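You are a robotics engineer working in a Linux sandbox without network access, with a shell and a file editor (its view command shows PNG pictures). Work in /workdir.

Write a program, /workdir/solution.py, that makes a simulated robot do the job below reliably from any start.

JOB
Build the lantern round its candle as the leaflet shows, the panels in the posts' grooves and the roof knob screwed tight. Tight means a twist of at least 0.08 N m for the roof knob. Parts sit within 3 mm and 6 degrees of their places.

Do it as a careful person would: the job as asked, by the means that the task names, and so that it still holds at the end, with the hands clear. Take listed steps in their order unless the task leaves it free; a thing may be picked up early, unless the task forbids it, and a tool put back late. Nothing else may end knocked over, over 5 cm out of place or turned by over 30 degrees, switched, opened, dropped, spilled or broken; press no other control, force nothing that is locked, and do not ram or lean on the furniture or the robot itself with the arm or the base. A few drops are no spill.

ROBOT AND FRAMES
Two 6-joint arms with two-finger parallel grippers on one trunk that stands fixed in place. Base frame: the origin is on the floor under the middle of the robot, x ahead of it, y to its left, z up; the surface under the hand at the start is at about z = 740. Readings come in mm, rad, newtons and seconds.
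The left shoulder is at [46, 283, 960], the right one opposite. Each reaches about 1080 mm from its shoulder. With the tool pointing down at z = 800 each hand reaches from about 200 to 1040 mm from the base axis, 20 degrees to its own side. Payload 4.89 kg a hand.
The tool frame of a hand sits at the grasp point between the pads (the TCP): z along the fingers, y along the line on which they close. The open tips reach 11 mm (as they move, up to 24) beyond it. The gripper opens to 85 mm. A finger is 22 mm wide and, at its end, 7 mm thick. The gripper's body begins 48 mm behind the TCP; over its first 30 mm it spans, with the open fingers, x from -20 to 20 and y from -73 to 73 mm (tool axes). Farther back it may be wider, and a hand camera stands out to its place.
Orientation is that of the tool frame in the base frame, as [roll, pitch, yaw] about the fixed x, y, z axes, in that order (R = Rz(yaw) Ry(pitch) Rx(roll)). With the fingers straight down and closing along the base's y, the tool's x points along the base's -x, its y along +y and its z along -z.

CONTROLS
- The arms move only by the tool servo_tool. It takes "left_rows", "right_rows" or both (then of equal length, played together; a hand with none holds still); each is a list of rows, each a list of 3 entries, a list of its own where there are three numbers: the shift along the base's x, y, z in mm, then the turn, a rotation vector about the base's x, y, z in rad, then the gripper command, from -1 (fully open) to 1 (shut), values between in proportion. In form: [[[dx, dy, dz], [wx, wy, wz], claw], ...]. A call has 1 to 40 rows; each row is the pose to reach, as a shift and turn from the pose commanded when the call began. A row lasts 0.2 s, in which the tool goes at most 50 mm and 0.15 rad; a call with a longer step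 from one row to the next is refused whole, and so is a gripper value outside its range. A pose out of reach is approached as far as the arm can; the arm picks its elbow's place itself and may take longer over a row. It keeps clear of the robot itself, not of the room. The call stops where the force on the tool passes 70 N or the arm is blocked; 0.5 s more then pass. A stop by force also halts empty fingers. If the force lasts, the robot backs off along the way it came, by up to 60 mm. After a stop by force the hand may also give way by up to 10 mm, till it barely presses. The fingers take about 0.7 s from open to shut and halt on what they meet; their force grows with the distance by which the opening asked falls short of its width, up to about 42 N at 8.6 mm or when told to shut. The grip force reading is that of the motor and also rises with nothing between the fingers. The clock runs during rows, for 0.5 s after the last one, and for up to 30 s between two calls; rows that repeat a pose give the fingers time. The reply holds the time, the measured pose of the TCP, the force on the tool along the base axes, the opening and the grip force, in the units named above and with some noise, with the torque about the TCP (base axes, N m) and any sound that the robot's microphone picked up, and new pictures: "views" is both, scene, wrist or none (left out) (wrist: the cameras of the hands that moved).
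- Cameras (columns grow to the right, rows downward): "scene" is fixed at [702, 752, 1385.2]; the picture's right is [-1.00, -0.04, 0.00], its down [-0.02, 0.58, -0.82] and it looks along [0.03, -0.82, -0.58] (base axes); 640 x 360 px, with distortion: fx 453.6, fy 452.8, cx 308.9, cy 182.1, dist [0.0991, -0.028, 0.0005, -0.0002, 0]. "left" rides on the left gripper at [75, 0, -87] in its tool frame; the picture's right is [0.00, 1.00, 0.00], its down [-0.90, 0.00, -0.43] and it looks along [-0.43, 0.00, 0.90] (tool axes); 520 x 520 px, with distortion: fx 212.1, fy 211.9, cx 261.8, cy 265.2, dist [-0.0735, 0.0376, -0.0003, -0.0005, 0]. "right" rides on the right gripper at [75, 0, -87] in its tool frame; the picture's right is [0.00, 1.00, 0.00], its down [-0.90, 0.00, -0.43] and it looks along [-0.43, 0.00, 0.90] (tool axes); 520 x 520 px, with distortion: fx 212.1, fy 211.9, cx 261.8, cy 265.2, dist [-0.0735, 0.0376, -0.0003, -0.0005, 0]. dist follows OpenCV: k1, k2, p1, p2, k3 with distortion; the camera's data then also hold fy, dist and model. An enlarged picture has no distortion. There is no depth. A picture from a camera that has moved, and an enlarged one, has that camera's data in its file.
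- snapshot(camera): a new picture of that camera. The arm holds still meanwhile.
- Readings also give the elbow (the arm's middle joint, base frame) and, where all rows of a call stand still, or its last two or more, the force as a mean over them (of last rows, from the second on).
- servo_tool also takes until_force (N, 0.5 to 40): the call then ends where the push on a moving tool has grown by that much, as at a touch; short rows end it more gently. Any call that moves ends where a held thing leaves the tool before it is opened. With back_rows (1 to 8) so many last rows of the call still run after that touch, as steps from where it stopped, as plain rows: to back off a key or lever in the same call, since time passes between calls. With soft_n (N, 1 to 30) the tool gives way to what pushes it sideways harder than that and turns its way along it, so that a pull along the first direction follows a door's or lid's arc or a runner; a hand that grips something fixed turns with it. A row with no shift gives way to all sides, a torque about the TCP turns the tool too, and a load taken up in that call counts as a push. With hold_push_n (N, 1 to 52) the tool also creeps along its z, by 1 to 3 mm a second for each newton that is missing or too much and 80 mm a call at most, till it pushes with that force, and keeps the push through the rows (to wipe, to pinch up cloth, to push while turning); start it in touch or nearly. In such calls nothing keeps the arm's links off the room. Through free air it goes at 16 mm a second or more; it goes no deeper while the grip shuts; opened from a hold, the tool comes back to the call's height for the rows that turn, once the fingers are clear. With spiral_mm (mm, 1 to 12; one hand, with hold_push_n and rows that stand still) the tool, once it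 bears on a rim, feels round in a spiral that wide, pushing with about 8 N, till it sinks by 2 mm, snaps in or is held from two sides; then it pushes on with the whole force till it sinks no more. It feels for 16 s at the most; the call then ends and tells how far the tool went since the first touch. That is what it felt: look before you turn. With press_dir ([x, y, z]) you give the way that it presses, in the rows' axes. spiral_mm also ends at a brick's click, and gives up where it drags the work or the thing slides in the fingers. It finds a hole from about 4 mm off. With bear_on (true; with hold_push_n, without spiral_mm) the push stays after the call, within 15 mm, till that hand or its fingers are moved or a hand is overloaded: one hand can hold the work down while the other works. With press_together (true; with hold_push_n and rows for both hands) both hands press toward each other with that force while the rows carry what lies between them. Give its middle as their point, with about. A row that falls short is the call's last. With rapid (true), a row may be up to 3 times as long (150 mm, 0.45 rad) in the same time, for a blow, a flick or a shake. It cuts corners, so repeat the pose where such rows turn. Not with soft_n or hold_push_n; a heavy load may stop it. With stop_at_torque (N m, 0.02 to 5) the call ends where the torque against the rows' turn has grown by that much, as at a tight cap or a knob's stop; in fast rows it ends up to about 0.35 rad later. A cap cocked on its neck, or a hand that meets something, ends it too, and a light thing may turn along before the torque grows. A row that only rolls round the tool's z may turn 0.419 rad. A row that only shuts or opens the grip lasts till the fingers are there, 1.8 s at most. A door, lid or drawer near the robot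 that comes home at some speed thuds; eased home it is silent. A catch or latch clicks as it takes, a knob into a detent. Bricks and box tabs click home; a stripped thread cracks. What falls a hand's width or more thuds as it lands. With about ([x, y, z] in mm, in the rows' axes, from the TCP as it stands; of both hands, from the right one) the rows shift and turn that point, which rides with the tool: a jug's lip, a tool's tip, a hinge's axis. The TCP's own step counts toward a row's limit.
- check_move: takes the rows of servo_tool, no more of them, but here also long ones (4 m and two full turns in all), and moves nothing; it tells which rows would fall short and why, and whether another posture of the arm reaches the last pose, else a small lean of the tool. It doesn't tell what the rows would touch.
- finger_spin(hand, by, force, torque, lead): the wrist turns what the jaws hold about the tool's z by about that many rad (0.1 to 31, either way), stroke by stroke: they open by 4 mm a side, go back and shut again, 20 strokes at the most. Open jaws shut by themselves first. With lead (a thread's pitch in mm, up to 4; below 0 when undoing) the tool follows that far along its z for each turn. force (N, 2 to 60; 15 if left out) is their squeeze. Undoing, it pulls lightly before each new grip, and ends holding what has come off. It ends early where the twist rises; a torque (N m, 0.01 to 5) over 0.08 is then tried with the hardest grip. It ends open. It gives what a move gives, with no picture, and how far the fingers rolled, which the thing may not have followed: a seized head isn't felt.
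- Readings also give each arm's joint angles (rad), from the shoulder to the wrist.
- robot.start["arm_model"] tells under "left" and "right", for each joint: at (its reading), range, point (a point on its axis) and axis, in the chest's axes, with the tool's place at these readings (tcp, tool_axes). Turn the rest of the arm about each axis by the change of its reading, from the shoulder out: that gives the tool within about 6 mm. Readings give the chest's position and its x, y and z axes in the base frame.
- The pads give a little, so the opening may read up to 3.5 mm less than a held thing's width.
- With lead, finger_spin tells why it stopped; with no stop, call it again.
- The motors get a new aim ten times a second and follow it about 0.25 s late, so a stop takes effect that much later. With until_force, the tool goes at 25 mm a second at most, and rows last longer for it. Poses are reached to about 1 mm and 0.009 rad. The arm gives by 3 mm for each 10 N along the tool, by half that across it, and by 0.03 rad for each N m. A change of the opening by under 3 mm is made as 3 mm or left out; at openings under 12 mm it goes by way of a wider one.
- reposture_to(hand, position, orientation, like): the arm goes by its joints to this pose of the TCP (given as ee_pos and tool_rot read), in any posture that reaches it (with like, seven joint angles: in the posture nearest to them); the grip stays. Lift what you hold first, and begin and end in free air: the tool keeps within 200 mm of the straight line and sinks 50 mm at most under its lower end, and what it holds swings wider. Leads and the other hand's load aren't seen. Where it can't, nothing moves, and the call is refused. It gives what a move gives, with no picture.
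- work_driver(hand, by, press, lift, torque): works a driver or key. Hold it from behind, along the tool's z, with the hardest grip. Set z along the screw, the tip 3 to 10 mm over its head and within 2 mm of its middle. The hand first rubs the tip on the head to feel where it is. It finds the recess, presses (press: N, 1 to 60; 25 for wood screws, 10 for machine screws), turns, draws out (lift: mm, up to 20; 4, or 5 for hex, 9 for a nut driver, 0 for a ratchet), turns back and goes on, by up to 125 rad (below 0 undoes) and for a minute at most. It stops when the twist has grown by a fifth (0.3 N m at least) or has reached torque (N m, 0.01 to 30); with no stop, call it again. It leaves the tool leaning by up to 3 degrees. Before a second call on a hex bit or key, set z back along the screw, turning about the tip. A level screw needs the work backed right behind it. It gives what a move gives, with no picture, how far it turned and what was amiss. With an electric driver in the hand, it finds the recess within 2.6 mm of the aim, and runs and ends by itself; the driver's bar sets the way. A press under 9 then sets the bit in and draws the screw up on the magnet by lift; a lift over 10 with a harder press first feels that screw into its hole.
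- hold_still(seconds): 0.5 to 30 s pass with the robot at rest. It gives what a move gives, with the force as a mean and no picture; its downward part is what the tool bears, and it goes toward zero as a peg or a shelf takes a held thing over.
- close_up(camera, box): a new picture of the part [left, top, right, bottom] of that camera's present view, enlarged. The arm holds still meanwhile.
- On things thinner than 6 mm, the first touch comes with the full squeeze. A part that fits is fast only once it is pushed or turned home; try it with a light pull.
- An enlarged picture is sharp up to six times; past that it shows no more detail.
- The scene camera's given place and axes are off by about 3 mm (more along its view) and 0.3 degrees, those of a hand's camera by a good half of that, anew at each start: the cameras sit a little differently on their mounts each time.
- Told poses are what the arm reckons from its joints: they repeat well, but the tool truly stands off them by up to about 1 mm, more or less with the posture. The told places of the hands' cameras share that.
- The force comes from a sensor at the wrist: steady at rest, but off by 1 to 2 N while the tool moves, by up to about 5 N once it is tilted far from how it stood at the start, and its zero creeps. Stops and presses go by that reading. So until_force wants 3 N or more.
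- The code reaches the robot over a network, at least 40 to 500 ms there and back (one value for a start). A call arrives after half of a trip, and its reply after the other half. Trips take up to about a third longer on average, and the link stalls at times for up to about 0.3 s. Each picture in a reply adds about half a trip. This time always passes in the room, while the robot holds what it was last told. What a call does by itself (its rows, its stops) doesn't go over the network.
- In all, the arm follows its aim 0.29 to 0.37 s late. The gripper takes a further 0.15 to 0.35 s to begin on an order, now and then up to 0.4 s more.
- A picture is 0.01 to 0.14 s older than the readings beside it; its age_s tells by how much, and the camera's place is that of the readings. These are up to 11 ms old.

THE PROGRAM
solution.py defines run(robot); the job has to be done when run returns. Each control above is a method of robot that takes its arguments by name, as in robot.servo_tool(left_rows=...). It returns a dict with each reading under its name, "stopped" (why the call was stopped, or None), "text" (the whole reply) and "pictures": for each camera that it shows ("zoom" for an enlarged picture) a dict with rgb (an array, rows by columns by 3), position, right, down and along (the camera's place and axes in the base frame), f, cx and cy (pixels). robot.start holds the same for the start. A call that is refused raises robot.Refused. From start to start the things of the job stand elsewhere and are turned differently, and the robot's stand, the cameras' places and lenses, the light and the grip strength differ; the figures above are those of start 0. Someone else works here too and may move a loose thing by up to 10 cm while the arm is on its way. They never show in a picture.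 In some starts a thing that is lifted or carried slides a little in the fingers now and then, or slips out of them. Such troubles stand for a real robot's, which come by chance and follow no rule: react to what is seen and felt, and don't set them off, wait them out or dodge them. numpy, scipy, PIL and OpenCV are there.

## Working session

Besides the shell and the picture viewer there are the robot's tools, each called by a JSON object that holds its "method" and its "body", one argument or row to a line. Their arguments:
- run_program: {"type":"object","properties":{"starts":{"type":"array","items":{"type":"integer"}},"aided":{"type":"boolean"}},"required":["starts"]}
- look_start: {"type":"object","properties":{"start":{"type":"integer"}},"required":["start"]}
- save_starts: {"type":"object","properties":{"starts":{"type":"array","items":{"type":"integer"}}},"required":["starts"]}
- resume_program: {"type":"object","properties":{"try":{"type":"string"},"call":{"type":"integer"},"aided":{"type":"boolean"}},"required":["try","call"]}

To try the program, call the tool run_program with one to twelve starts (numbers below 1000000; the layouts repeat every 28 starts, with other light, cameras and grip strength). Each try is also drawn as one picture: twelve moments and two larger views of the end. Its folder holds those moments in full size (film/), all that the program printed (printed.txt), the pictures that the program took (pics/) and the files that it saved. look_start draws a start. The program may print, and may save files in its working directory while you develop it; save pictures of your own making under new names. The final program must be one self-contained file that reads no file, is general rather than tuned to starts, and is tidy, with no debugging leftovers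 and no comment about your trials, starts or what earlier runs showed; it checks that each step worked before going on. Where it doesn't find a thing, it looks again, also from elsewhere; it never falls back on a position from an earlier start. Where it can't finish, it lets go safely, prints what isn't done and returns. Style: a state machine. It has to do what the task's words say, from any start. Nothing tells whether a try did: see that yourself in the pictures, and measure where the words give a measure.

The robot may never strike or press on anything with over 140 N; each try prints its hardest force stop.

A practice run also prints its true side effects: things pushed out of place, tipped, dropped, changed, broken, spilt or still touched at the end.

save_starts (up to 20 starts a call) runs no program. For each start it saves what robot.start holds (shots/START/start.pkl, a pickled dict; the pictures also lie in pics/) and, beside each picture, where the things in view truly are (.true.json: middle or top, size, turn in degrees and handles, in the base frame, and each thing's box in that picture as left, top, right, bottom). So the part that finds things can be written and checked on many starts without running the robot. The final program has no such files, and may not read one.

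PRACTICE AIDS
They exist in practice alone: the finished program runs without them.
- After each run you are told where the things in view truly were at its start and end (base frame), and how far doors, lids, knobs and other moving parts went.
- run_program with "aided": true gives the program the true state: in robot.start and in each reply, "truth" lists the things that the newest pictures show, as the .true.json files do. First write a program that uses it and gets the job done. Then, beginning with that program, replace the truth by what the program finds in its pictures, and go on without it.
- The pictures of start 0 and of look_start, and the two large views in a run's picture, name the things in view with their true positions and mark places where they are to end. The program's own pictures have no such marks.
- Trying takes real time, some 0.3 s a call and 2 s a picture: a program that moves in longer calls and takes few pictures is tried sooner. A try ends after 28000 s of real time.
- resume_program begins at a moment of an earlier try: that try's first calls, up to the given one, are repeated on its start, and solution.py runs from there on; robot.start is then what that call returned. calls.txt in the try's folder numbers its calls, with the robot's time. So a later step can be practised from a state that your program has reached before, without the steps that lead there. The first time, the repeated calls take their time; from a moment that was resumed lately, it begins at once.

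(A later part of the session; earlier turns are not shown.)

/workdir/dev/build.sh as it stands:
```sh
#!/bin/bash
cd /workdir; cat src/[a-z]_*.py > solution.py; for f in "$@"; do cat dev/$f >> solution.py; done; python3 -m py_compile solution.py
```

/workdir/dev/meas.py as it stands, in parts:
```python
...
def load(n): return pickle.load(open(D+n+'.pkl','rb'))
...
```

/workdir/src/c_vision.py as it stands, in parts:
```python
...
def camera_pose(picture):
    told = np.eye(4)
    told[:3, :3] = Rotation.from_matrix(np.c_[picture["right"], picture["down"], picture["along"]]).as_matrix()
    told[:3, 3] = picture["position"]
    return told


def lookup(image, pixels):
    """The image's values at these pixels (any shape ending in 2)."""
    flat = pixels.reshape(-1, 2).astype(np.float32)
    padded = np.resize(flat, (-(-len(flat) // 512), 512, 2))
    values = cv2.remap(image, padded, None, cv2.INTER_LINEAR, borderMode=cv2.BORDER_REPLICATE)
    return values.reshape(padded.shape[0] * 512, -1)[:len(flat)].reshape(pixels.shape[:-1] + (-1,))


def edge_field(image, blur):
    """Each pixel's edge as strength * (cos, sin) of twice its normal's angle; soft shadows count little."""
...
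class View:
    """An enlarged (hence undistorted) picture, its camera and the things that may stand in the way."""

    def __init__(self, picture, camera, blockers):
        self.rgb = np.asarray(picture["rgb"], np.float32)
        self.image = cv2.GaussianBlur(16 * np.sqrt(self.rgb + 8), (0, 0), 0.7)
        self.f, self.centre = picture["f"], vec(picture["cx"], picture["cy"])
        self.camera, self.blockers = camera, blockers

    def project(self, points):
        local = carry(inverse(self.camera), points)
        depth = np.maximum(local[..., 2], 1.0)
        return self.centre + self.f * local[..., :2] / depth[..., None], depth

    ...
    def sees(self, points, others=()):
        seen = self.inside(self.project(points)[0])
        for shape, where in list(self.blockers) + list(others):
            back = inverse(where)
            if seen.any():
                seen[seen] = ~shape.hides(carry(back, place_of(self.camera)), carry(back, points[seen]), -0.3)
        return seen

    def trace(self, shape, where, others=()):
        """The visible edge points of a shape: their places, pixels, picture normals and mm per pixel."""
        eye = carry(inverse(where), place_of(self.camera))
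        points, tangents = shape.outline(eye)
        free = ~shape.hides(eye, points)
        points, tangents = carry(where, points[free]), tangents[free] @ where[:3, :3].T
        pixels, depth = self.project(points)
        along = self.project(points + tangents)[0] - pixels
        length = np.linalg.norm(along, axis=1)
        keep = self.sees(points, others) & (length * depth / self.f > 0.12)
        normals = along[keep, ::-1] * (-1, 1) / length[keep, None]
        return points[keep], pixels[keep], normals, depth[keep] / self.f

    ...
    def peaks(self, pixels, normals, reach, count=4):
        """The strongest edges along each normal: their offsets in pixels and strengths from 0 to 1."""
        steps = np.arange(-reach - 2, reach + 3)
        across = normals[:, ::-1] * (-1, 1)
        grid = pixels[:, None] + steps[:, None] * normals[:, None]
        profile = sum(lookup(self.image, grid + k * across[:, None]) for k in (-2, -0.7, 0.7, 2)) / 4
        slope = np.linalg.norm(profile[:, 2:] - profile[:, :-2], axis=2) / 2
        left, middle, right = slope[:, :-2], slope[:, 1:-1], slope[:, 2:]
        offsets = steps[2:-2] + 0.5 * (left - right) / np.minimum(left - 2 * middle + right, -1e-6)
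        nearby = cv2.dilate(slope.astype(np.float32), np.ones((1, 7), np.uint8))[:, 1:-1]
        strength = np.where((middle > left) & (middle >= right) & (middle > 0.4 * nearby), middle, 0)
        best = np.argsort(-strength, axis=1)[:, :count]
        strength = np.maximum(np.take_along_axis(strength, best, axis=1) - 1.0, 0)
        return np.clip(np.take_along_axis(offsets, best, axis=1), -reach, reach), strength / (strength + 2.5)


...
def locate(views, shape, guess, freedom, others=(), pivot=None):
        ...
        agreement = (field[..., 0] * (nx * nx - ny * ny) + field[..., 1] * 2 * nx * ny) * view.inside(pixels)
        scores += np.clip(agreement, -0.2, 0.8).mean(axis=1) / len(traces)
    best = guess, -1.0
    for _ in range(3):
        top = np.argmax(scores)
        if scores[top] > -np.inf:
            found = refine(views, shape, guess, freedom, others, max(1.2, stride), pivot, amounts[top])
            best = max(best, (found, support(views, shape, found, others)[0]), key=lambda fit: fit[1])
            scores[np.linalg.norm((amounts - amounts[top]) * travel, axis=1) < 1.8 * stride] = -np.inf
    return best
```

View /workdir/pics/m1.png

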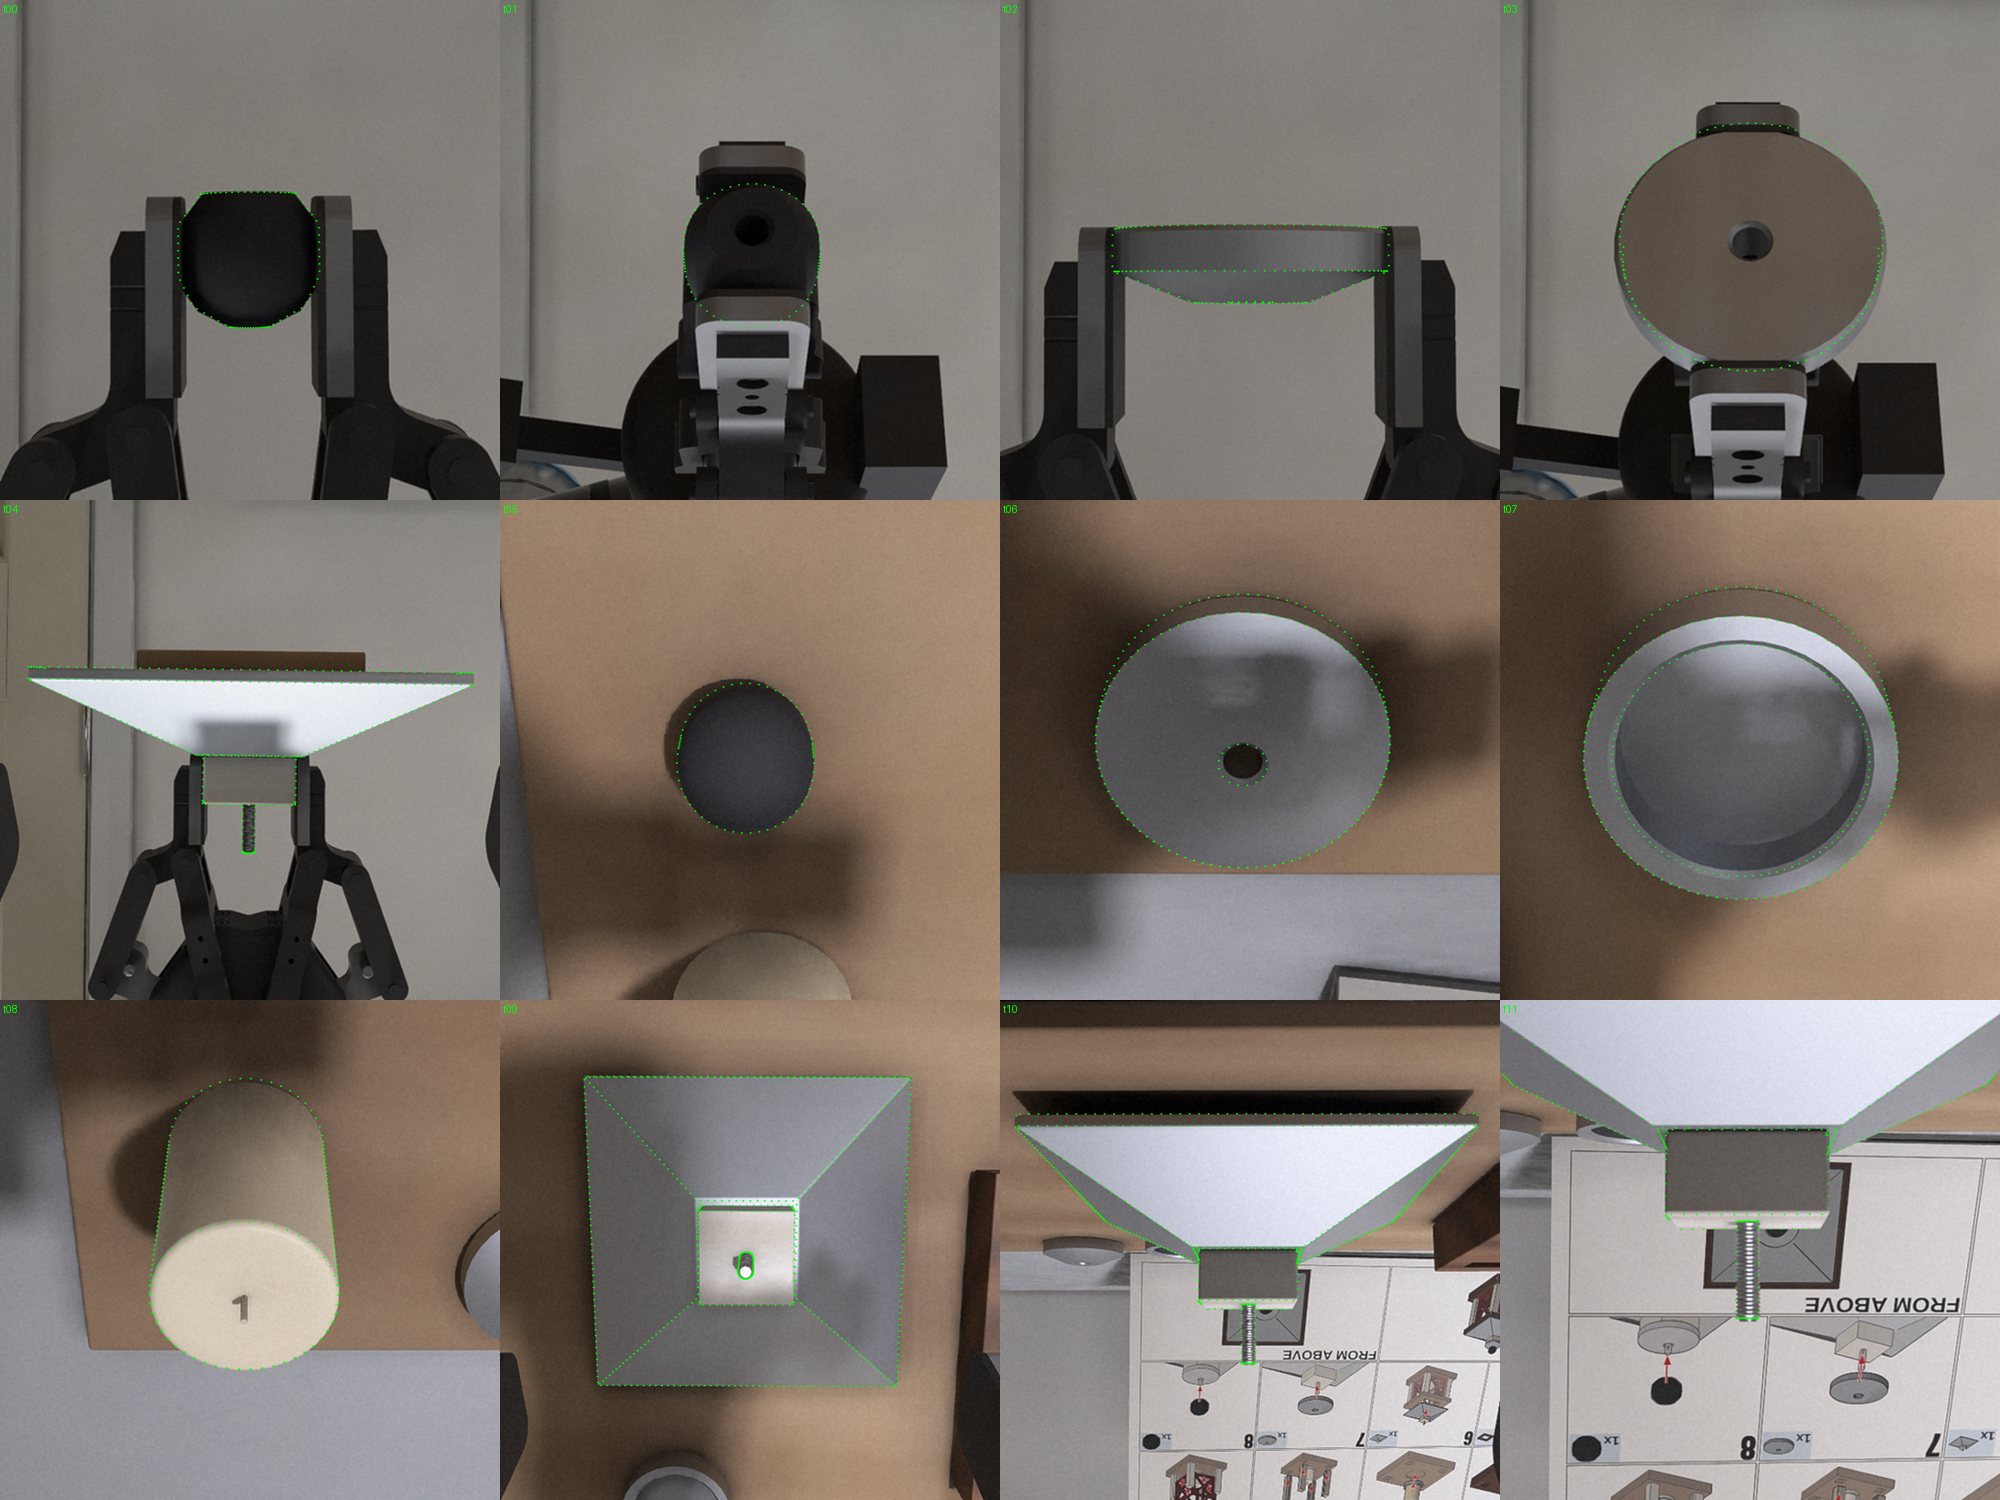

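```bash
cd /workdir; mkdir -p old; cp -r src old/src_v0; cat > src/a_head.py <<'EOF'
"""Builds the lantern kit round its candle, as its leaflet shows.

The parts are found and measured by fitting their edges to the hand cameras' pictures. A state
machine takes them one by one, lines each up over its seat and lowers it by touch.
"""

import itertools
import math

import cv2
import numpy as np
from scipy.optimize import least_squares
from scipy.sparse.csgraph import dijkstra
from scipy.spatial import ConvexHull
from scipy.spatial.transform import Rotation


class Trouble(Exception):
    """A step did not go as it should."""


# ---------------------------------------------------------------------------------------------
# Poses are 4 x 4 matrices in the base frame; lengths are in mm, angles in rad.
# ---------------------------------------------------------------------------------------------

X, Y, Z = np.eye(3)
DEG = math.pi / 180
QUARTER = math.pi / 2


def vec(*values):
    return np.array(values, float)


def length(v):
    return np.linalg.norm(v, axis=-1)


def unit(v):
    return v / length(v)[..., None]


def pose(at=(0, 0, 0), turn=(0, 0, 0)):
    matrix = np.eye(4)
    matrix[:3, :3] = Rotation.from_rotvec(turn).as_matrix()
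    matrix[:3, 3] = at
    return matrix


def inverse(matrix):
    return np.linalg.inv(matrix)


def place_of(matrix):
    return matrix[..., :3, 3].copy()


def turn_between(start, end):
    return Rotation.from_matrix(end[..., :3, :3] @ np.swapaxes(start[..., :3, :3], -1, -2)).as_rotvec()


def carry(matrix, points):
    return np.asarray(points, float) @ matrix[:3, :3].T + matrix[:3, 3]


def shifted(matrix, shift):
    moved = matrix.copy()
    moved[..., :3, 3] += shift
    return moved


def turned(matrix, turn, about):
    return pose(about, turn) @ pose(-np.asarray(about, float)) @ matrix


def between(start, end, shares):
    """Poses on the straight way from one pose to another."""
    poses = np.tile(start, (len(shares), 1, 1))
    poses[:, :3, :3] = Rotation.from_rotvec(np.outer(shares, turn_between(start, end))).as_matrix() @ start[:3, :3]
    return shifted(poses, np.outer(shares, place_of(end) - place_of(start)))


def yaw_of(matrix):
    return math.atan2(matrix[1, 0] - matrix[0, 1], matrix[0, 0] + matrix[1, 1])


def tilt_of(matrix):
    return math.acos(np.clip(matrix[2, 2], -1, 1))


def wrap(angle, period=2 * math.pi):
    return (angle + period / 2) % period - period / 2


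def planar_fit(points, targets):
    """The level shift and turn that brings points nearest to their targets."""
    a, b = ((p - p.mean(axis=0)) @ (1, 1j, 0) for p in (points, targets))
    return shifted(turned(np.eye(4), np.angle((b * a.conj()).sum()) * Z, points.mean(axis=0)),
                   (targets - points).mean(axis=0) * (1, 1, 0))


def tool_pose(at, yaw=0.0, lean=0.0):
    """Fingers down; the yaw turns them, the lean tips them away from the camera."""
    return pose(at, yaw * Z) @ pose(turn=(math.pi - lean) * Y)
EOF
cat > src/b_shapes.py <<'EOF'


# ---------------------------------------------------------------------------------------------
# Shapes
# ---------------------------------------------------------------------------------------------

def rectangle(half_x, half_y, z):
    return vec((half_x, half_y, z), (-half_x, half_y, z), (-half_x, -half_y, z), (half_x, -half_y, z))


def square(half, z, x=0.0, y=0.0):
    return rectangle(half, half, z) + (x, y, 0)


def circle(radius, z, corners=48):
    angles = np.arange(corners) * 2 * math.pi / corners
    return np.c_[radius * np.cos(angles), radius * np.sin(angles), np.full(corners, float(z))]


def box(low, high):
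    return vec(*itertools.product(*zip(low, high)))


def lathe(*profile):
    """The corners of a round solid, from its (radius, z) pairs."""
    return np.vstack([circle(radius, z) for radius, z in profile])


def loop(corners):
    return list(zip(corners, np.roll(corners, -1, axis=0)))


def cage(lower, upper):
    return loop(lower) + loop(upper) + list(zip(lower, upper))


def sample(segments, spacing):
    """Points along the segments, each with its segment's direction."""
    points, tangents = [np.zeros((0, 3))], [np.zeros((0, 3))]
    for a, b in segments:
        count = max(1, round(length(b - a) / spacing))
        points.append(a + (np.arange(count)[:, None] + 0.5) / count * (b - a))
        tangents.append(np.tile(unit(b - a), (count, 1)))
    return np.vstack(points), np.vstack(tangents)


class Shape:
    """A thing as a camera sees it: sharp edges, round outlines and the convex solids that hide them."""

    def __init__(self, solids=(), edges=(), spacing=3.0, rounds=()):
        self.solids, self.edges, self.spacing, self.rounds = list(solids), list(edges), spacing, list(rounds)
        hulls = self.solids + [corners[::3] for corners in self.rounds]
        self.planes = [np.unique(ConvexHull(corners).equations.round(6), axis=0) for corners in hulls]
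        self.corners = np.vstack(hulls)
        self.low, self.high = self.corners.min(axis=0), self.corners.max(axis=0)
        self.middle = (self.low + self.high) / 2
        self.points, self.tangents = sample(self.edges, spacing)
        skin = np.r_[self.corners, self.points]
        self.skin = skin[np.unique(skin // 12, axis=0, return_index=True)[1]]

    def outline(self, eye):
        """Edge points and directions for an eye given in the shape's own frame."""
        segments = []
        for corners in self.rounds:
            seen = Rotation.align_vectors([Z], [corners.mean(axis=0) - eye])[0].apply(corners - eye)
            segments += loop(corners[ConvexHull(seen[:, :2] / seen[:, 2:]).vertices])
        points, tangents = sample(segments, self.spacing)
        return np.r_[self.points, points], np.r_[self.tangents, tangents]

    def hides(self, eye, points, skin=0.4):
        """Which sight lines from the eye to the points pass through the shape (all in its frame)."""
        hidden = np.zeros(len(points), bool)
        for planes in self.planes:
            start = planes[:, :3] @ eye + planes[:, 3] + skin
            slope = (points - eye) @ planes[:, :3].T
            slope[np.abs(slope) < 1e-9] = 1e-9
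            crossing = -start / slope
            enter = np.where(slope < 0, crossing, 0).max(axis=1)
            leave = np.where(slope > 0, crossing, 1).min(axis=1)
            hidden |= np.maximum(enter, 0) < np.minimum(leave, 1)
        return hidden

    def gap(self, points, radii, enough):
        """How far balls (in the shape's frame) stay off it at the least; below zero they cut into it."""
        gaps = length(np.maximum(np.maximum(self.low - points, points - self.high), 0)) - radii
        near = gaps < enough
        depths = np.min([(points[near] @ p[:, :3].T + p[:, 3]).max(axis=1) for p in self.planes], axis=0)
        gaps[near] = np.maximum(gaps[near], depths - np.broadcast_to(radii, gaps.shape)[near])
        return gaps


def merged(items):
    """One shape from several, each given with its pose."""
    def gathered(name):
        return [carry(where, piece) for shape, where in items for piece in getattr(shape, name)]

    return Shape(gathered("solids"), gathered("edges"), 3.0, gathered("rounds"))


def in_sight(eye, points, blockers):
    seen = np.ones(len(points), bool)
    for shape, where in blockers:
        back = inverse(where)
        seen[seen] = ~shape.hides(carry(back, eye), carry(back, points[seen]), -0.3)
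    return seen


def fingertip(width):
    """How far the fingertips reach beyond the TCP at this opening."""
    return math.sqrt(57.2 ** 2 - (width / 2 - 5.7) ** 2) - 32.9


def gripper_shape(width):
    """What the gripper hides from its camera, in the tool frame."""
    tip, half = fingertip(width), max(width, 0.0) / 2
    solids = [box((-30, -45, -130), (30, 45, -48))]
    for side in (vec(1, -1, 1), vec(1, 1, 1)):
        solids.append(side * box((-11, half, tip - 38), (11, half + 8, tip)))
        solids.append(side * box((-8, half, tip - 38), (8, half + 15, tip - 6)))
        solids.append(side * np.r_[box((-14, half, tip - 48), (14, half + 27, tip - 35)),
                                   box((-20, 5, -80), (20, 55 + half * 0.45, -55))])
    return Shape(solids)


def gripper_balls(width):
    """Balls (x, y, z, radius) that stand for the fingers, the body, the camera and the flange."""
    tip, half = fingertip(width), max(width, 0.0) / 2
    finger = [(x, half + 4, tip - z, 4) for x in (-7, 0, 7) for z in (4, 11, 18, 26, 34)]
    finger += [(x, half + 11, tip - z, 4) for x in (-4, 4) for z in (11, 19, 27, 35)]
    finger += [(0, half + 14, tip - 48, 14), (0, 42 + half / 3, -72, 19), (0, 22, -70, 22)]
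    body = [(0, 0, -70, 22), (0, 0, -105, 42), (0, 0, -150, 46), (0, 0, -195, 46), (0, 0, -242, 48),
            (-50, 0, -105, 30), (48, 0, -108, 16), (80, 0, -98, 29)]
    return np.r_[vec(*finger), vec(*finger) * (1, -1, 1, 1), vec(*body)]
EOF
cat > src/c_kit.py <<'EOF'


# ---------------------------------------------------------------------------------------------
# The kit. Each part's origin is the middle of its foot, with z up.
# ---------------------------------------------------------------------------------------------

BENCH_TOP = 740.0
BOARD_TOP = BENCH_TOP + 9
PITCH = 58.0           # from the lantern's axis to a post's or a panel's middle
ROUND = 18             # a round part counts as one with so many equal sides


def quarters(matrix):
    return [pose(turn=k * QUARTER * Z) @ matrix for k in range(4)]


def base_shape():
    edges = cage(square(82, 1.2), square(82, 30)) + loop(circle(28.8, 30))
    for x, y, _ in square(PITCH, 0):
        edges += loop(square(11.5, 30, x, y))
    return Shape([box((-82, -82, 0), (82, 82, 30))], edges)


def post_shape():
    """A square bar with grooves in its faces +x and +y."""
    section = vec((-11, -11, 0), (11, -11, 0), (11, -3.6, 0), (6, -3.6, 0), (6, 3.6, 0), (11, 3.6, 0),
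                  (11, 11, 0), (3.6, 11, 0), (3.6, 6, 0), (-3.6, 6, 0), (-3.6, 11, 0), (-11, 11, 0))
    solids = [box((-11, -11, 0), (6, 6, 140)), box((-11, -11, 0), (11, -3.6, 140)),
              box((-11, -11, 0), (-3.6, 11, 140)), box((3.6, 3.6, 0), (11, 11, 140))]
    return Shape(solids, cage(section, section + 140 * Z), 2.0)


def panel_shape():
    """A frame in the x-z plane, with two diagonal bars."""
    solids = [box((-51.5, -3, 0), (-37.5, 3, 115)), box((37.5, -3, 0), (51.5, 3, 115)),
              box((-51.5, -3, 0), (51.5, 3, 14)), box((-51.5, -3, 101), (51.5, 3, 115))]
    for side in (-1, 1):
        ends = (side * 41, 10), (-side * 41, 105)
        solids.append(vec(*[(x + dx, y, z) for x, z in ends for dx in (-5, 5) for y in (-2.5, 2.5)]))
    edges = cage(rectangle(51.5, 3, 0), rectangle(51.5, 3, 115))
    for y in (-3, 3):
        edges += [(vec(x, y, 24), vec(x, y, 91)) for x in (-37.5, 37.5)]
        edges += [(vec(-28, y, z), vec(28, y, z)) for z in (14, 101)]
    return Shape(solids, edges)


def frame_shape():
    rails = [carry(where, box((43.2, -78, 0), (78, 78, 18))) for where in quarters(pose())]
    return Shape(rails, cage(square(78, 0), square(78, 18)) + cage(square(43.2, 0), square(43.2, 18)))


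def roof_shape():
    """A plug for the frame's opening, a hipped roof, a block and the knob's stud."""
    solids = [box((-42.5, -42.5, 0), (42.5, 42.5, 8)), np.r_[square(74, 8), square(74, 12), square(21, 42)],
              box((-19, -19, 42), (19, 19, 62))]
    edges = cage(square(74, 12), square(21, 42)) + loop(square(74, 8)) + cage(square(19, 42), square(19, 62))
    return Shape(solids, edges, rounds=[lathe((2.8, 62), (2.8, 85.5))])


def dish_shape():
    return Shape([], loop(circle(28, 16)) + loop(circle(23, 16)), 2.0, [lathe((28, 0), (28, 16))])


def candle_shape():
    wick = box((-1, -1, 70), (1, 1, 77))
    return Shape([wick], loop(circle(21.6, 69.6)), 2.0, [lathe((21.9, 0), (21.9, 69), (21, 70))])


def dome_shape():
    edges = loop(circle(26.9, 8)) + loop(circle(4.4, 14, 16))
    return Shape([], edges, 2.0, [lathe((26.9, 0), (26.9, 8), (11, 14))])


def knob_shape():
    return Shape(spacing=1.5, rounds=[lathe((9.5, 0), (13.9, 6), (13.9, 16), (11, 22), (4, 26))])


class Kind:
    """A sort of part: its shape, how many turns about z leave it the same, and how it is gripped.

    A hold is the point that the fingertips reach down to, with the yaw of the fingers; the
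    leans, in degrees, stand in the order in which they are liked.
    """

    def __init__(self, name, shape, sides, width=0.0, holds=(), leans=(), rack=None):
        self.name, self.shape, self.sides, self.width, self.rack = name, shape, sides, width, rack
        self.opening = width + 17
        self.rest = BOARD_TOP + (4 if rack else 0)
        self.turns = np.array([pose(turn=k * 2 * math.pi / sides * Z) for k in range(sides)])
        self.grips, self.dislikes = [], []
        for (at, yaw), (rank, lean), turn in itertools.product(holds, enumerate(leans), self.turns):
            sine = math.sin(lean * DEG)
            tips = pose(at, yaw * Z) @ tool_pose((12 * sine, 0, 11 * abs(sine)), 0, lean * DEG)
            self.grips.append(turn @ tips @ pose(-fingertip(width) * Z))
            self.dislikes.append(6.0 * rank + abs(at[0]))


def rack(half_x, half_y):
    return Shape([box((-half_x, -half_y, -4), (half_x, half_y, 16))])


LEANS = (0, 10, -10, 20, -20, 30, -30, 38, -38, 45)
BOARD = Kind("work board", Shape([box((-175, -450, -9), (175, 450, 0))], loop(rectangle(175, 450, 0)), 8.0), 2)
BASE = Kind("base", base_shape(), 4)
DISH = Kind("dish", dish_shape(), ROUND, 56, [((0, 0, 7), 0)], LEANS)
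CANDLE = Kind("candle", candle_shape(), ROUND, 44, [((0, 0, 42), 0)], (10, 0, 20, -10, 30, -20, 38, -30))
POST = Kind("post", post_shape(), 1, 22, [((0, 0, 114), k * QUARTER) for k in range(4)],
            (10, 0, 20, -10, 30, -20, 38, -30, 45, -38), rack(33, 33))
PANEL = Kind("panel", panel_shape(), 2, 6, [((x, 0, 95), 0) for x in (0, -22, 22)], LEANS, rack(62, 25))
FRAME = Kind("top frame", frame_shape(), 4, 34.8, [((0, y, 2.5), 0) for y in (-60.6, 60.6)], (10, 20, 0, -10, 30, -20))
ROOF = Kind("roof", roof_shape(), 4, 38, [((0, 0, 44.5), 0)], (10, 20, 0, -10, 30, -20))
DOME = Kind("dome", dome_shape(), ROUND, 53, [((0, 0, 2), 0)], (0, 10, -10, 20, -20))
KNOB = Kind("knob", knob_shape(), ROUND, 27.5, [((0, 0, 2.5), 0)], (0,))


class Thing:
    def __init__(self, kind, where):
        self.kind, self.shape, self.where = kind, kind.shape, where


class Seat:
    """A part's place, in the base's frame: the last stretch down to it, and the marks on what bears it."""

    def __init__(self, kind, where, depth=0.0, marks=()):
        self.kind, self.where, self.depth, self.marks = kind, where, depth, marks
        self.thing = None


def leaflet():
    """The seats, step by step."""
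    base = Seat(BASE, pose())
    dish = Seat(DISH, pose(25 * Z), 5, [(base, circle(29, 30, 8))])
    candle = Seat(CANDLE, pose(28 * Z), 13, [(dish, circle(23, 41, 8))])
    posts = [Seat(POST, where, 18, [(base, carry(where, square(11.5, 18)))])
             for where in quarters(pose((-PITCH, -PITCH, 12)))]
    panels = [Seat(PANEL, where, 122, [(posts[k], carry(where, [(-52, 0, 122)])),
                                       (posts[(k + 1) % 4], carry(where, [(52, 0, 122)]))])
              for k, where in enumerate(quarters(pose((0, -PITCH, 30))))]
    frame = Seat(FRAME, pose(146 * Z), 6, [(post, carry(post.where, [140 * Z])) for post in posts])
    roof = Seat(ROOF, pose(156 * Z), 8, [(frame, square(43.2, 164))])
    dome = Seat(DOME, pose(218 * Z), 24, [(roof, vec(242 * Z))])
    knob = Seat(KNOB, pose(238 * Z), 4, [(roof, vec(242 * Z))])
    return [[base], [dish], [candle], posts, panels, [frame], [roof], [dome], [knob]]
EOF
git mv 2>/dev/null; mv src/c_vision.py src/d_vision.py; rm src/d_arm.py; cat > src/e_arm.py <<'EOF'


# ---------------------------------------------------------------------------------------------
# The arms
# ---------------------------------------------------------------------------------------------

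OPEN = 85.0
CAMERA_MOUNT = pose((75, 0, -87), -25.47 * DEG * Y) @ pose(turn=QUARTER * Z)
UPPER_ARM, FOREARM, WRIST_OFFSET, WRIST_LINK, HAND_LENGTH = 425.0, 392.2, 133.5, 100.0, 242.0


class Hand:
    """One arm with its gripper and camera."""

    def __init__(self, robot, side):
        self.robot, self.side, self.sign = robot, side, 1 if side == "left" else -1
        self.lens = robot.start["pictures"][side]
        self.shoulder = vec(*robot.start["chest position"]) + robot.start["arm_model"][side]["point"][0]
        self.home = tool_pose((480, 290 * self.sign, 1080))
        self.mount = CAMERA_MOUNT       # how the camera truly sits on the gripper
        self.offset = np.zeros(3)       # brings this arm's reckoning in line with the other's
        self.calibrated = False
        self.claw = -1.0
        self.load, self.grip = None, None       # the thing held, and its pose in the tool frame
        self.read(robot.start)
        self.aim = self.told
        self.drift = place_of(camera_pose(self.lens) @ inverse(CAMERA_MOUNT)) - place_of(self.told)

    def read(self, reply):
        def reading(name):
            return np.array(reply[f"{self.side}_{name}"], float)

        self.told = pose(reading("ee_pos"), Rotation.from_euler("xyz", reading("tool_rot")).as_rotvec())
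        self.width = float(reading("grip_width"))
        self.stopped, self.text = reply["stopped"], reply["text"]

    @property
    def tool(self):
        return shifted(self.told, self.drift + self.offset)

    @property
    def aimed(self):
        """Where the tool is bound for: the arm lands on it in small steps, now short and now over."""
        return shifted(self.aim, self.drift + self.offset)

    @property
    def held(self):
        return self.tool @ self.grip

    def posture(self, tools):
        """For tool poses: what is left of the reach (mm), and balls along the wrist and the forearm."""
        along = tools[:, :3, 2]
        wrist = place_of(tools) - HAND_LENGTH * along - self.shoulder
        swing = np.arctan2(wrist[:, 1], wrist[:, 0])
        swing += self.sign * np.arcsin(WRIST_OFFSET / np.maximum(length(wrist[:, :2]), WRIST_OFFSET))
        out = np.c_[np.cos(swing), np.sin(swing), 0 * swing]
        across = np.cross(Z, out)
        link = unit(np.cross(along, across))
        corner = wrist - WRIST_LINK * link
        end = corner + self.sign * WRIST_OFFSET * across
        span = length(end)
        roll = np.arctan2((tools[:, :3, 1] * link).sum(axis=1), -(tools[:, :3, 0] * link).sum(axis=1))
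        slack = np.min([UPPER_ARM + FOREARM - span, span - 250, 200 * (3.0 - np.abs(roll)),
                        400 * (0.93 - np.abs((along * across).sum(axis=1)))], axis=0)
        bend = np.arccos(np.clip((span ** 2 + UPPER_ARM ** 2 - FOREARM ** 2) / (2 * span * UPPER_ARM), -1, 1))
        rise = np.arcsin(end[:, 2] / span) + bend
        elbow = UPPER_ARM * (np.cos(rise)[:, None] * out + np.sin(rise)[:, None] * Z)
        centres = [corner, (corner + wrist) / 2, (corner + end) / 2] + [end + k / 4 * (elbow - end) for k in range(5)]
        return slack, np.stack(centres, axis=1) + self.shoulder, vec(46, 44, 44, 44, 44, 44, 46, 58)

    def shift(self, shift, turn=(0, 0, 0), step=40.0, **options):
        """Moves straight on from the pose now commanded."""
        shift, turn = np.asarray(shift, float), np.asarray(turn, float)
        count = min(39, math.ceil(max(length(shift) / step, length(turn) / min(0.14, step / 150), 1)))
        rows = [[(shift * k / count).tolist(), (turn * k / count).tolist(), self.claw]
                for k in [*range(1, count + 1), count]]
        self.read(self.robot.servo_tool(**{self.side + "_rows": rows}, **options))
        aim = shifted(turned(self.aim, turn, place_of(self.aim)), shift)
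        miss, twist = place_of(self.told) - place_of(aim), turn_between(aim, self.told)
        twist *= 1.0 if length(twist) > 0.8 * DEG else 0.25 * turn.any()
        self.aim = shifted(turned(aim, twist, place_of(aim)), miss * np.where(np.abs(miss) > 1.0, 1.0, 0.25))
        if self.load and self.width < self.load.kind.width - 5:
            raise Trouble(f"the {self.load.kind.name} has left the fingers")

    def move(self, goal, **options):
        self.shift(place_of(goal) - place_of(self.aimed), turn_between(self.aim, goal), **options)

    def jaws(self, width):
        claw = float(np.clip(1 - 2 * width / OPEN, -1, 1))
        if claw != self.claw:
            self.claw = claw
            self.shift((0, 0, 0))

    def blockers(self, tool):
        return [(gripper_shape(self.width), tool)]

    def look(self, points, margin=5.0):
        """An enlarged picture that takes in these points."""
        local = carry(inverse(self.tool @ self.mount), np.reshape(points, (-1, 3)))
        depth = np.maximum(local[:, 2:], 20.0)
        flat = np.r_[(local[:, :2] - margin) / depth, (local[:, :2] + margin) / depth].clip(-1.3, 1.3)
        pixels = vec(self.lens["cx"], self.lens["cy"]) + self.lens["f"] * flat
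        size = self.lens["rgb"].shape[0]
        half = np.clip(np.ptp(pixels, axis=0).max() / 2, size / 12, size / 2)
        middle = np.clip((pixels.min(axis=0) + pixels.max(axis=0)) / 2, half, size - half)
        corners = [int(round(v)) for v in np.r_[middle - half, middle + half]]
        picture = self.robot.close_up(camera=self.side, box=corners)["pictures"]["zoom"]
        tool = camera_pose(picture) @ inverse(CAMERA_MOUNT)
        self.drift += 0.5 * (place_of(tool) - place_of(self.told) - self.drift)
        tool = shifted(tool, self.offset)
        return View(picture, tool, self.mount, self.blockers(tool))

    def facing(self, point, distance, yaw=0.0, lean=0.0):
        """The tool pose that puts a point on the camera's axis."""
        tool = tool_pose((0, 0, 0), yaw, lean)
        return shifted(tool, point - carry(tool @ self.mount, distance * Z))
EOF
python3 - <<'EOF'
p='/workdir/src/d_vision.py'; s=open(p).read()
s='\n'+s.rstrip('\n')+'\n'
s=s.replace("def __init__(self, picture, camera, blockers):","def __init__(self, picture, tool, mount, blockers):")
s=s.replace("self.camera, self.blockers = camera, blockers","self.tool, self.camera, self.blockers = tool, tool @ mount, blockers")
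a=s.index("        for shape, where in list(self.blockers)"); b=s.index("        return seen\n")
s=s[:a]+"        seen[seen] = in_sight(place_of(self.camera), points[seen], self.blockers + list(others))\n"+s[b:]
s=s.replace("        length = np.linalg.norm(along, axis=1)\n        keep = self.sees(points, others) & (length * depth / self.f > 0.12)\n        normals = along[keep, ::-1] * (-1, 1) / length[keep, None]\n        return points[keep], pixels[keep], normals, depth[keep] / self.f",
"        keep = self.sees(points, others) & (length(along) * depth / self.f > 0.12)\n        return points[keep], pixels[keep], unit(along[keep, ::-1] * (-1, 1)), depth[keep] / self.f")
s=s.replace("np.linalg.norm(profile[:, 2:] - profile[:, :-2], axis=2)","length(profile[:, 2:] - profile[:, :-2])").replace("np.linalg.norm((amounts - amounts[top]) * travel, axis=1)","length((amounts - amounts[top]) * travel)")
s+='''

def scan(view, shape, stance, turn, cell=2.0):
    """Poses of a shape in one stance, anywhere in a picture, the likeliest first."""
    eyes = carry(inverse(stance), place_of(stance) + circle(100, 500, 4))
    points, tangents = shape.outline(eyes.mean(axis=0))
    keep = np.all([~shape.hides(eye, points) for eye in eyes], axis=0) & (np.abs(tangents @ stance[2, :3]) < 0.1)
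    points, tangents = points[keep] @ stance[:3, :3].T, tangents[keep] @ stance[:3, :3].T
    xs, ys = (place_of(view.camera)[k] + np.arange(-half, half, cell / 2) for k, half in ((0, 400), (1, 560)))
    floor = np.dstack([*np.meshgrid(xs, ys, indexing="ij"), np.full((len(xs), len(ys)), stance[2, 3])])
    levels, fields = points[:, 2].round(), {}
    for level in np.unique(levels):
        if (levels == level).mean() > 0.08:
            field = edge_field(lookup(view.image, view.project(floor + level * Z)[0]), 1.6)[::2, ::2]
            coarse = floor[::8, ::8] + level * Z
            seen = cv2.erode(view.sees(coarse.reshape(-1, 3)).reshape(coarse.shape[:2]).astype(np.float32), None)
            fields[level] = field * cv2.resize(seen, field.shape[1::-1])[..., None]
    radius = length(points[:, :2]).max()
    half = int(radius / cell) + 2
    best, yaws = np.zeros((len(xs) // 2, len(ys) // 2), np.float32), 0.0
    for yaw in np.linspace(-turn / 2, turn / 2, math.ceil(turn * radius / 3.5) + 1):
        cells = (carry(pose(turn=yaw * Z), points)[:, :2] / cell).round().astype(int) + half
        phase = (tangents @ (1, 1j, 0) * np.exp(1j * yaw)) ** 2
        score = 0.0
        for (level, field), (channel, weight) in itertools.product(fields.items(), enumerate((phase.real, -phase.imag))):
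            kernel = np.zeros((2 * half + 1,) * 2, np.float32)
            np.add.at(kernel, tuple(cells[levels == level].T), weight[levels == level] / len(points))
            score += cv2.filter2D(field[..., channel], -1, kernel, borderType=cv2.BORDER_CONSTANT)
        best, yaws = np.maximum(best, score), np.where(score > best, yaw, yaws)
    peaks = np.argwhere((best == cv2.dilate(best, np.ones((7, 7), np.uint8))) & (best > 0.35 * best.max()))
    return [(best[i, j], pose(floor[2 * i, 2 * j], yaws[i, j] * Z) @ shifted(stance, -place_of(stance)))
            for i, j in sorted(peaks, key=lambda peak: -best[tuple(peak)])]
'''
open(p,'w').write(s)
EOF
cat > dev/lib.py <<'EOF'
import sys,pickle,glob,time,os,json
exec(''.join(open(f).read() for f in sorted(glob.glob('/workdir/src/[a-z]_*.py'))))
np.set_printoptions(precision=2,suppress=True,linewidth=190)
def loadv(f,width=85):
    d=pickle.load(open(f,'rb'))
    if isinstance(d,dict): d=d['rgb'],camera_pose(d),d['f'],(d['cx'],d['cy']),camera_pose(d)@inverse(CAMERA_MOUNT)
    rgb,cam,fo,c,tool=d[:5]
    if len(d)>5: width=d[5]
    return View(dict(rgb=rgb,f=fo,cx=c[0],cy=c[1]),tool,inverse(tool)@cam,[(gripper_shape(width),tool)])
def drawv(view,items,name,k=1.5):
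    im=cv2.resize(view.rgb.astype('u1'),None,fx=k,fy=k,interpolation=cv2.INTER_CUBIC)
    for j,(sh,w) in enumerate(items):
        for u,v in view.trace(sh,w,[i for i in items if i[1] is not w])[1]: cv2.circle(im,(int((k*u+k/2-.5)*16),int((k*v+k/2-.5)*16)),12,[(0,255,0),(0,255,255),(255,255,0),(255,0,255)][j%4],-1,cv2.LINE_AA,4)
    cv2.imwrite(name,im[...,::-1])
def line(v,W,a,b,thr=6,tag=''):
    from scipy.ndimage import gaussian_filter1d as g1
    from scipy.signal import find_peaks
    a=vec(*a);b=vec(*b);L=np.linalg.norm(b-a);P=a+np.arange(0,L,.05)[:,None]*(b-a)/L
    val=lookup(cv2.GaussianBlur(v.image,(0,0),.8),v.project(carry(W,P))[0])
    g=np.linalg.norm(g1(val,3,axis=0,order=1),axis=1)*20;k,_=find_peaks(g,prominence=thr);ax=np.argmax(abs(b-a))
    print(tag,'xyz'[ax],' '.join(f'{P[i,ax]:.2f}({g[i]:.0f})' for i in k))
def fmt(T): return f'{place_of(T)} yaw {yaw_of(T)/DEG:.2f} tilt {T[:2,2]/DEG}'
class FakeRobot:
    class Refused(Exception): pass
    def __init__(s,n): s.start=pickle.load(open(f'/workdir/shots/{n}/start.pkl','rb'))
NAMES={'lantern base':BASE,'top frame':FRAME,'lantern roof':ROOF,'candle dish':DISH,'pillar candle':CANDLE,'cupola dome':DOME,'roof knob':KNOB,'corner post':POST,'crossed panel':PANEL,'lantern work board':BOARD}
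def true_things(n):
    th={}
    for c in ['scene','left','right']:
        for t in json.load(open(f'/workdir/shots/{n}/pics/000_{c}.true.json'))['things']:
            if t['name'] in NAMES: th[(t['name'],tuple(t['centre']))]=t
    fr=[t for t in th.values() if t['name']=='top frame'][0]['centre']; b=vec(fr[0]+57,fr[1]-192,0)
    out=[Thing(BOARD,pose(b+(10,0,749))),Thing(BASE,pose(b+(0,0,749)))]
    out+=[Thing(POST,pose(b+(x,y,753),w*DEG*Z)) for x,y,w in[(77,162,180),(77,228,-90),(143,162,-90),(143,228,0)]]
    out+=[Thing(PANEL,pose(b+(x,365,753),QUARTER*Z)) for x in(-5,45,95,145)]
    for t in th.values():
        k=NAMES[t['name']]
        if k in(BOARD,BASE,POST,PANEL): continue
        w=pose((*t['centre'][:2],749),wrap(t['yaw']*DEG,QUARTER)*Z)
        if t['tilt']: w=pose(t['centre'],t['tilt']*DEG*Y)@pose(-8*Z)
        out.append(Thing(k,w))
    return out
EOF
cd dev; cat > t2.py <<'EOF'
from lib import *
r=FakeRobot(0)
for side in('left','right'):
    h=Hand(r,side); s,b,rad=h.posture(h.told[None]); q=r.start[side+'_joint angles']
    print(side,s,817.2-math.sqrt(425**2+392.2**2+2*425*392.2*math.cos(q[3])),b[0,[0,3,-1]],r.start[side+'_elbow'],h.drift, turn_between(camera_pose(h.lens),h.told@CAMERA_MOUNT)/DEG)
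def startview(n,side):
    p=dict(FakeRobot(n).start['pictures'][side]); K=np.array([[p['f'],0,p['cx']],[0,p['fy'],p['cy']],[0,0,1]]); K2=K.copy();K2[1,1]=p['f']
    p['rgb']=cv2.undistort(p['rgb'],K,np.array(p['dist']),None,K2); tool=camera_pose(p)@inverse(CAMERA_MOUNT)
    return View(p,tool,CAMERA_MOUNT,[(gripper_shape(85),tool)])
for n in(0,7,12):
  for side,kinds in(('right',(BOARD,BASE,ROOF,DISH,CANDLE,DOME,KNOB)),('left',(FRAME,POST,PANEL))):
    v=startview(n,side); T=true_things(n)
    for k in kinds:
        t=time.time(); c=scan(v,k.shape,pose(k.rest*Z),0 if k.sides==ROUND else 20*DEG if k is BOARD else 2*math.pi/max(k.sides,4 if k is POST else 1))
        hit=[i for i,(s,w) in enumerate(c) if any(th.kind is k and length((place_of(w)-place_of(th.where))[:2])<7 for th in T)]
        print(n,k.name,len(c),hit,[round(float(s),2) for s,w in c[:6]],f'{time.time()-t:.1f}s')
EOF
python3 t2.py
```

```text
left [200.] 199.49599713760767 [[ 563.77  231.79 1291.31]
 [ 577.96  364.53 1291.31]
 [ 194.56  405.52 1363.01]] [194.1, 399.0, 1363.0] [0.87 0.18 0.78] [ 0.12 -0.02  0.04]
right [257.89] 257.6850644621268 [[ 507.85 -311.3  1304.1 ]
 [ 500.44 -444.6  1304.1 ]
 [ 116.51 -423.24 1381.33]] [117.0, -416.0, 1381.1] [ 0.14 -0.52  0.54] [0.07 0.03 0.01]
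0 work board 185 [21] [0.28, 0.27, 0.27, 0.26, 0.25, 0.24] 2.1s
0 base 44 [0] [0.46, 0.31, 0.28, 0.27, 0.25, 0.24] 1.7s
0 roof 131 [0] [0.37, 0.3, 0.27, 0.26, 0.26, 0.26] 3.4s
0 dish 9 [] [0.63, 0.36, 0.36, 0.31, 0.28, 0.25] 0.3s
0 candle 8 [] [0.89, 0.55, 0.45, 0.4, 0.39, 0.38] 0.4s
0 dome 18 [3] [0.69, 0.37, 0.36, 0.33, 0.32, 0.31] 0.2s
0 knob 105 [] [0.53, 0.53, 0.51, 0.42, 0.39, 0.39] 0.2s
0 top frame 46 [0] [0.63, 0.47, 0.39, 0.39, 0.39, 0.34] 1.3s
0 post 135 [71] [0.38, 0.33, 0.33, 0.32, 0.32, 0.31] 0.3s
0 panel 51 [35, 41, 43] [1.08, 0.93, 0.64, 0.64, 0.63, 0.63] 1.2s
7 work board 185 [5] [0.3, 0.29, 0.28, 0.27, 0.26, 0.25] 2.0s
7 base 10 [0] [0.59, 0.36, 0.26, 0.23, 0.23, 0.22] 1.6s
7 roof 74 [0] [0.44, 0.32, 0.27, 0.27, 0.26, 0.26] 3.5s
7 dish 30 [] [0.52, 0.5, 0.45, 0.39, 0.29, 0.27] 0.3s
7 candle 22 [14] [0.75, 0.63, 0.61, 0.47, 0.37, 0.36] 0.4s
7 dome 50 [1] [0.57, 0.52, 0.44, 0.42, 0.38, 0.35] 0.2s
7 knob 52 [0] [0.62, 0.55, 0.55, 0.55, 0.41, 0.39] 0.2s
7 top frame 70 [0] [0.49, 0.42, 0.32, 0.31, 0.31, 0.27] 1.3s
7 post 120 [] [0.36, 0.34, 0.33, 0.31, 0.31, 0.31] 0.3s
7 panel 35 [] [1.02, 0.9, 0.75, 0.71, 0.7, 0.67] 1.2s
12 work board 223 [0] [0.29, 0.29, 0.27, 0.25, 0.25, 0.24] 2.1s
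12 base 3 [0] [0.81, 0.41, 0.29] 1.7s
12 roof 86 [0] [0.44, 0.33, 0.32, 0.31, 0.27, 0.25] 3.3s
12 dish 5 [] [0.84, 0.54, 0.53, 0.5, 0.47] 0.2s
12 candle 5 [1] [1.0, 0.84, 0.69, 0.61, 0.57] 0.4s
12 dome 9 [2] [0.88, 0.79, 0.61, 0.6, 0.52, 0.33] 0.2s
12 knob 51 [0] [0.63, 0.63, 0.62, 0.51, 0.5, 0.41] 0.2s
12 top frame 69 [0] [0.59, 0.53, 0.38, 0.38, 0.36, 0.31] 2.1s
12 post 142 [] [0.34, 0.34, 0.33, 0.33, 0.3, 0.29] 0.5s
12 panel 37 [] [0.99, 0.78, 0.74, 0.67, 0.66, 0.66] 2.0s
```

```bash
cd /workdir; cat > dev/dbg.py <<'EOF'


# ---- development hooks ----
import pickle, time
np.set_printoptions(precision=2,suppress=True,linewidth=200)
NPIC=[0]
def fmt(T): return f'{place_of(T)} yaw {yaw_of(T)/DEG:.2f} tilt {T[:2,2]/DEG}'
def keep(v,name,width=85): pickle.dump((v.rgb.astype('u1'),v.camera,v.f,v.centre,v.tool,width),open(name+'.pkl','wb'))
def draw(view,items,name):
    im=cv2.resize(view.rgb.astype('u1'),None,fx=1.5,fy=1.5,interpolation=cv2.INTER_CUBIC)
    for k,(sh,w) in enumerate(items):
        for u,v in view.trace(sh,w,[i for i in items if i[1] is not w])[1]: cv2.circle(im,(int((1.5*u+.25)*16),int((1.5*v+.25)*16)),12,[(0,255,0),(0,255,255),(255,255,0),(255,0,255)][k%4],-1,cv2.LINE_AA,4)
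    NPIC[0]+=1
    cv2.imwrite(f'v{NPIC[0]:03d}_{name}.png',im[...,::-1])
_read=Hand.read
def read(self,reply):
    _read(self,reply); self.time=reply.get('time_s'); self.force=vec(*reply[self.side+'_wrist_force']); self.torque=vec(*reply[self.side+'_ft_torque']); self.squeeze=reply[self.side+'_finger_force']
    extra=[l for l in reply['text'].split('\n') if l and not l.startswith(('left_','right_','time_s','chest','left joints','right joints','stops so')) and 'changed by as much as was asked' not in l]
    if extra and not getattr(Hand,'quiet',0): print('      >>',self.time,extra)
Hand.read=read
def show(H,t=''): print(f'{t:14s} t{H.time} p{place_of(H.tool)} F{H.force} T{H.torque} w{H.width} g{H.squeeze}','STOP' if H.stopped else '')
EOF
cat > dev/x7.py <<'EOF'
def run(robot):
    L=Hand(robot,'left'); R=Hand(robot,'right')
    b=[vec(*t['centre']) for t in robot.start['truth'] if t['name']=='top frame'][0]+(67,-192,0); b[2]=749
    for H in (L,R): H.shift((0,0,1085-H.tool[2,3]))
    L.move(L.home)
    R.move(tool_pose((800,-200,1085))); keep(R.look(box((560,-700,749),(1030,300,749))),'first')
    for H in (L,R):
        H.move(tool_pose(b+(15,H.sign*235,336)))
        keep(H.look(box(b+(-205,H.sign*-10,0),b+(225,H.sign*480,0))),H.side)
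        for k,(y0,y1) in enumerate([(-10,250),(220,480)]): keep(H.look(box(b+(-205,H.sign*y0,0),b+(225,H.sign*y1,0))),H.side+str(k))
EOF
dev/build.sh dbg.py x7.py
```

```text
(no output)
```

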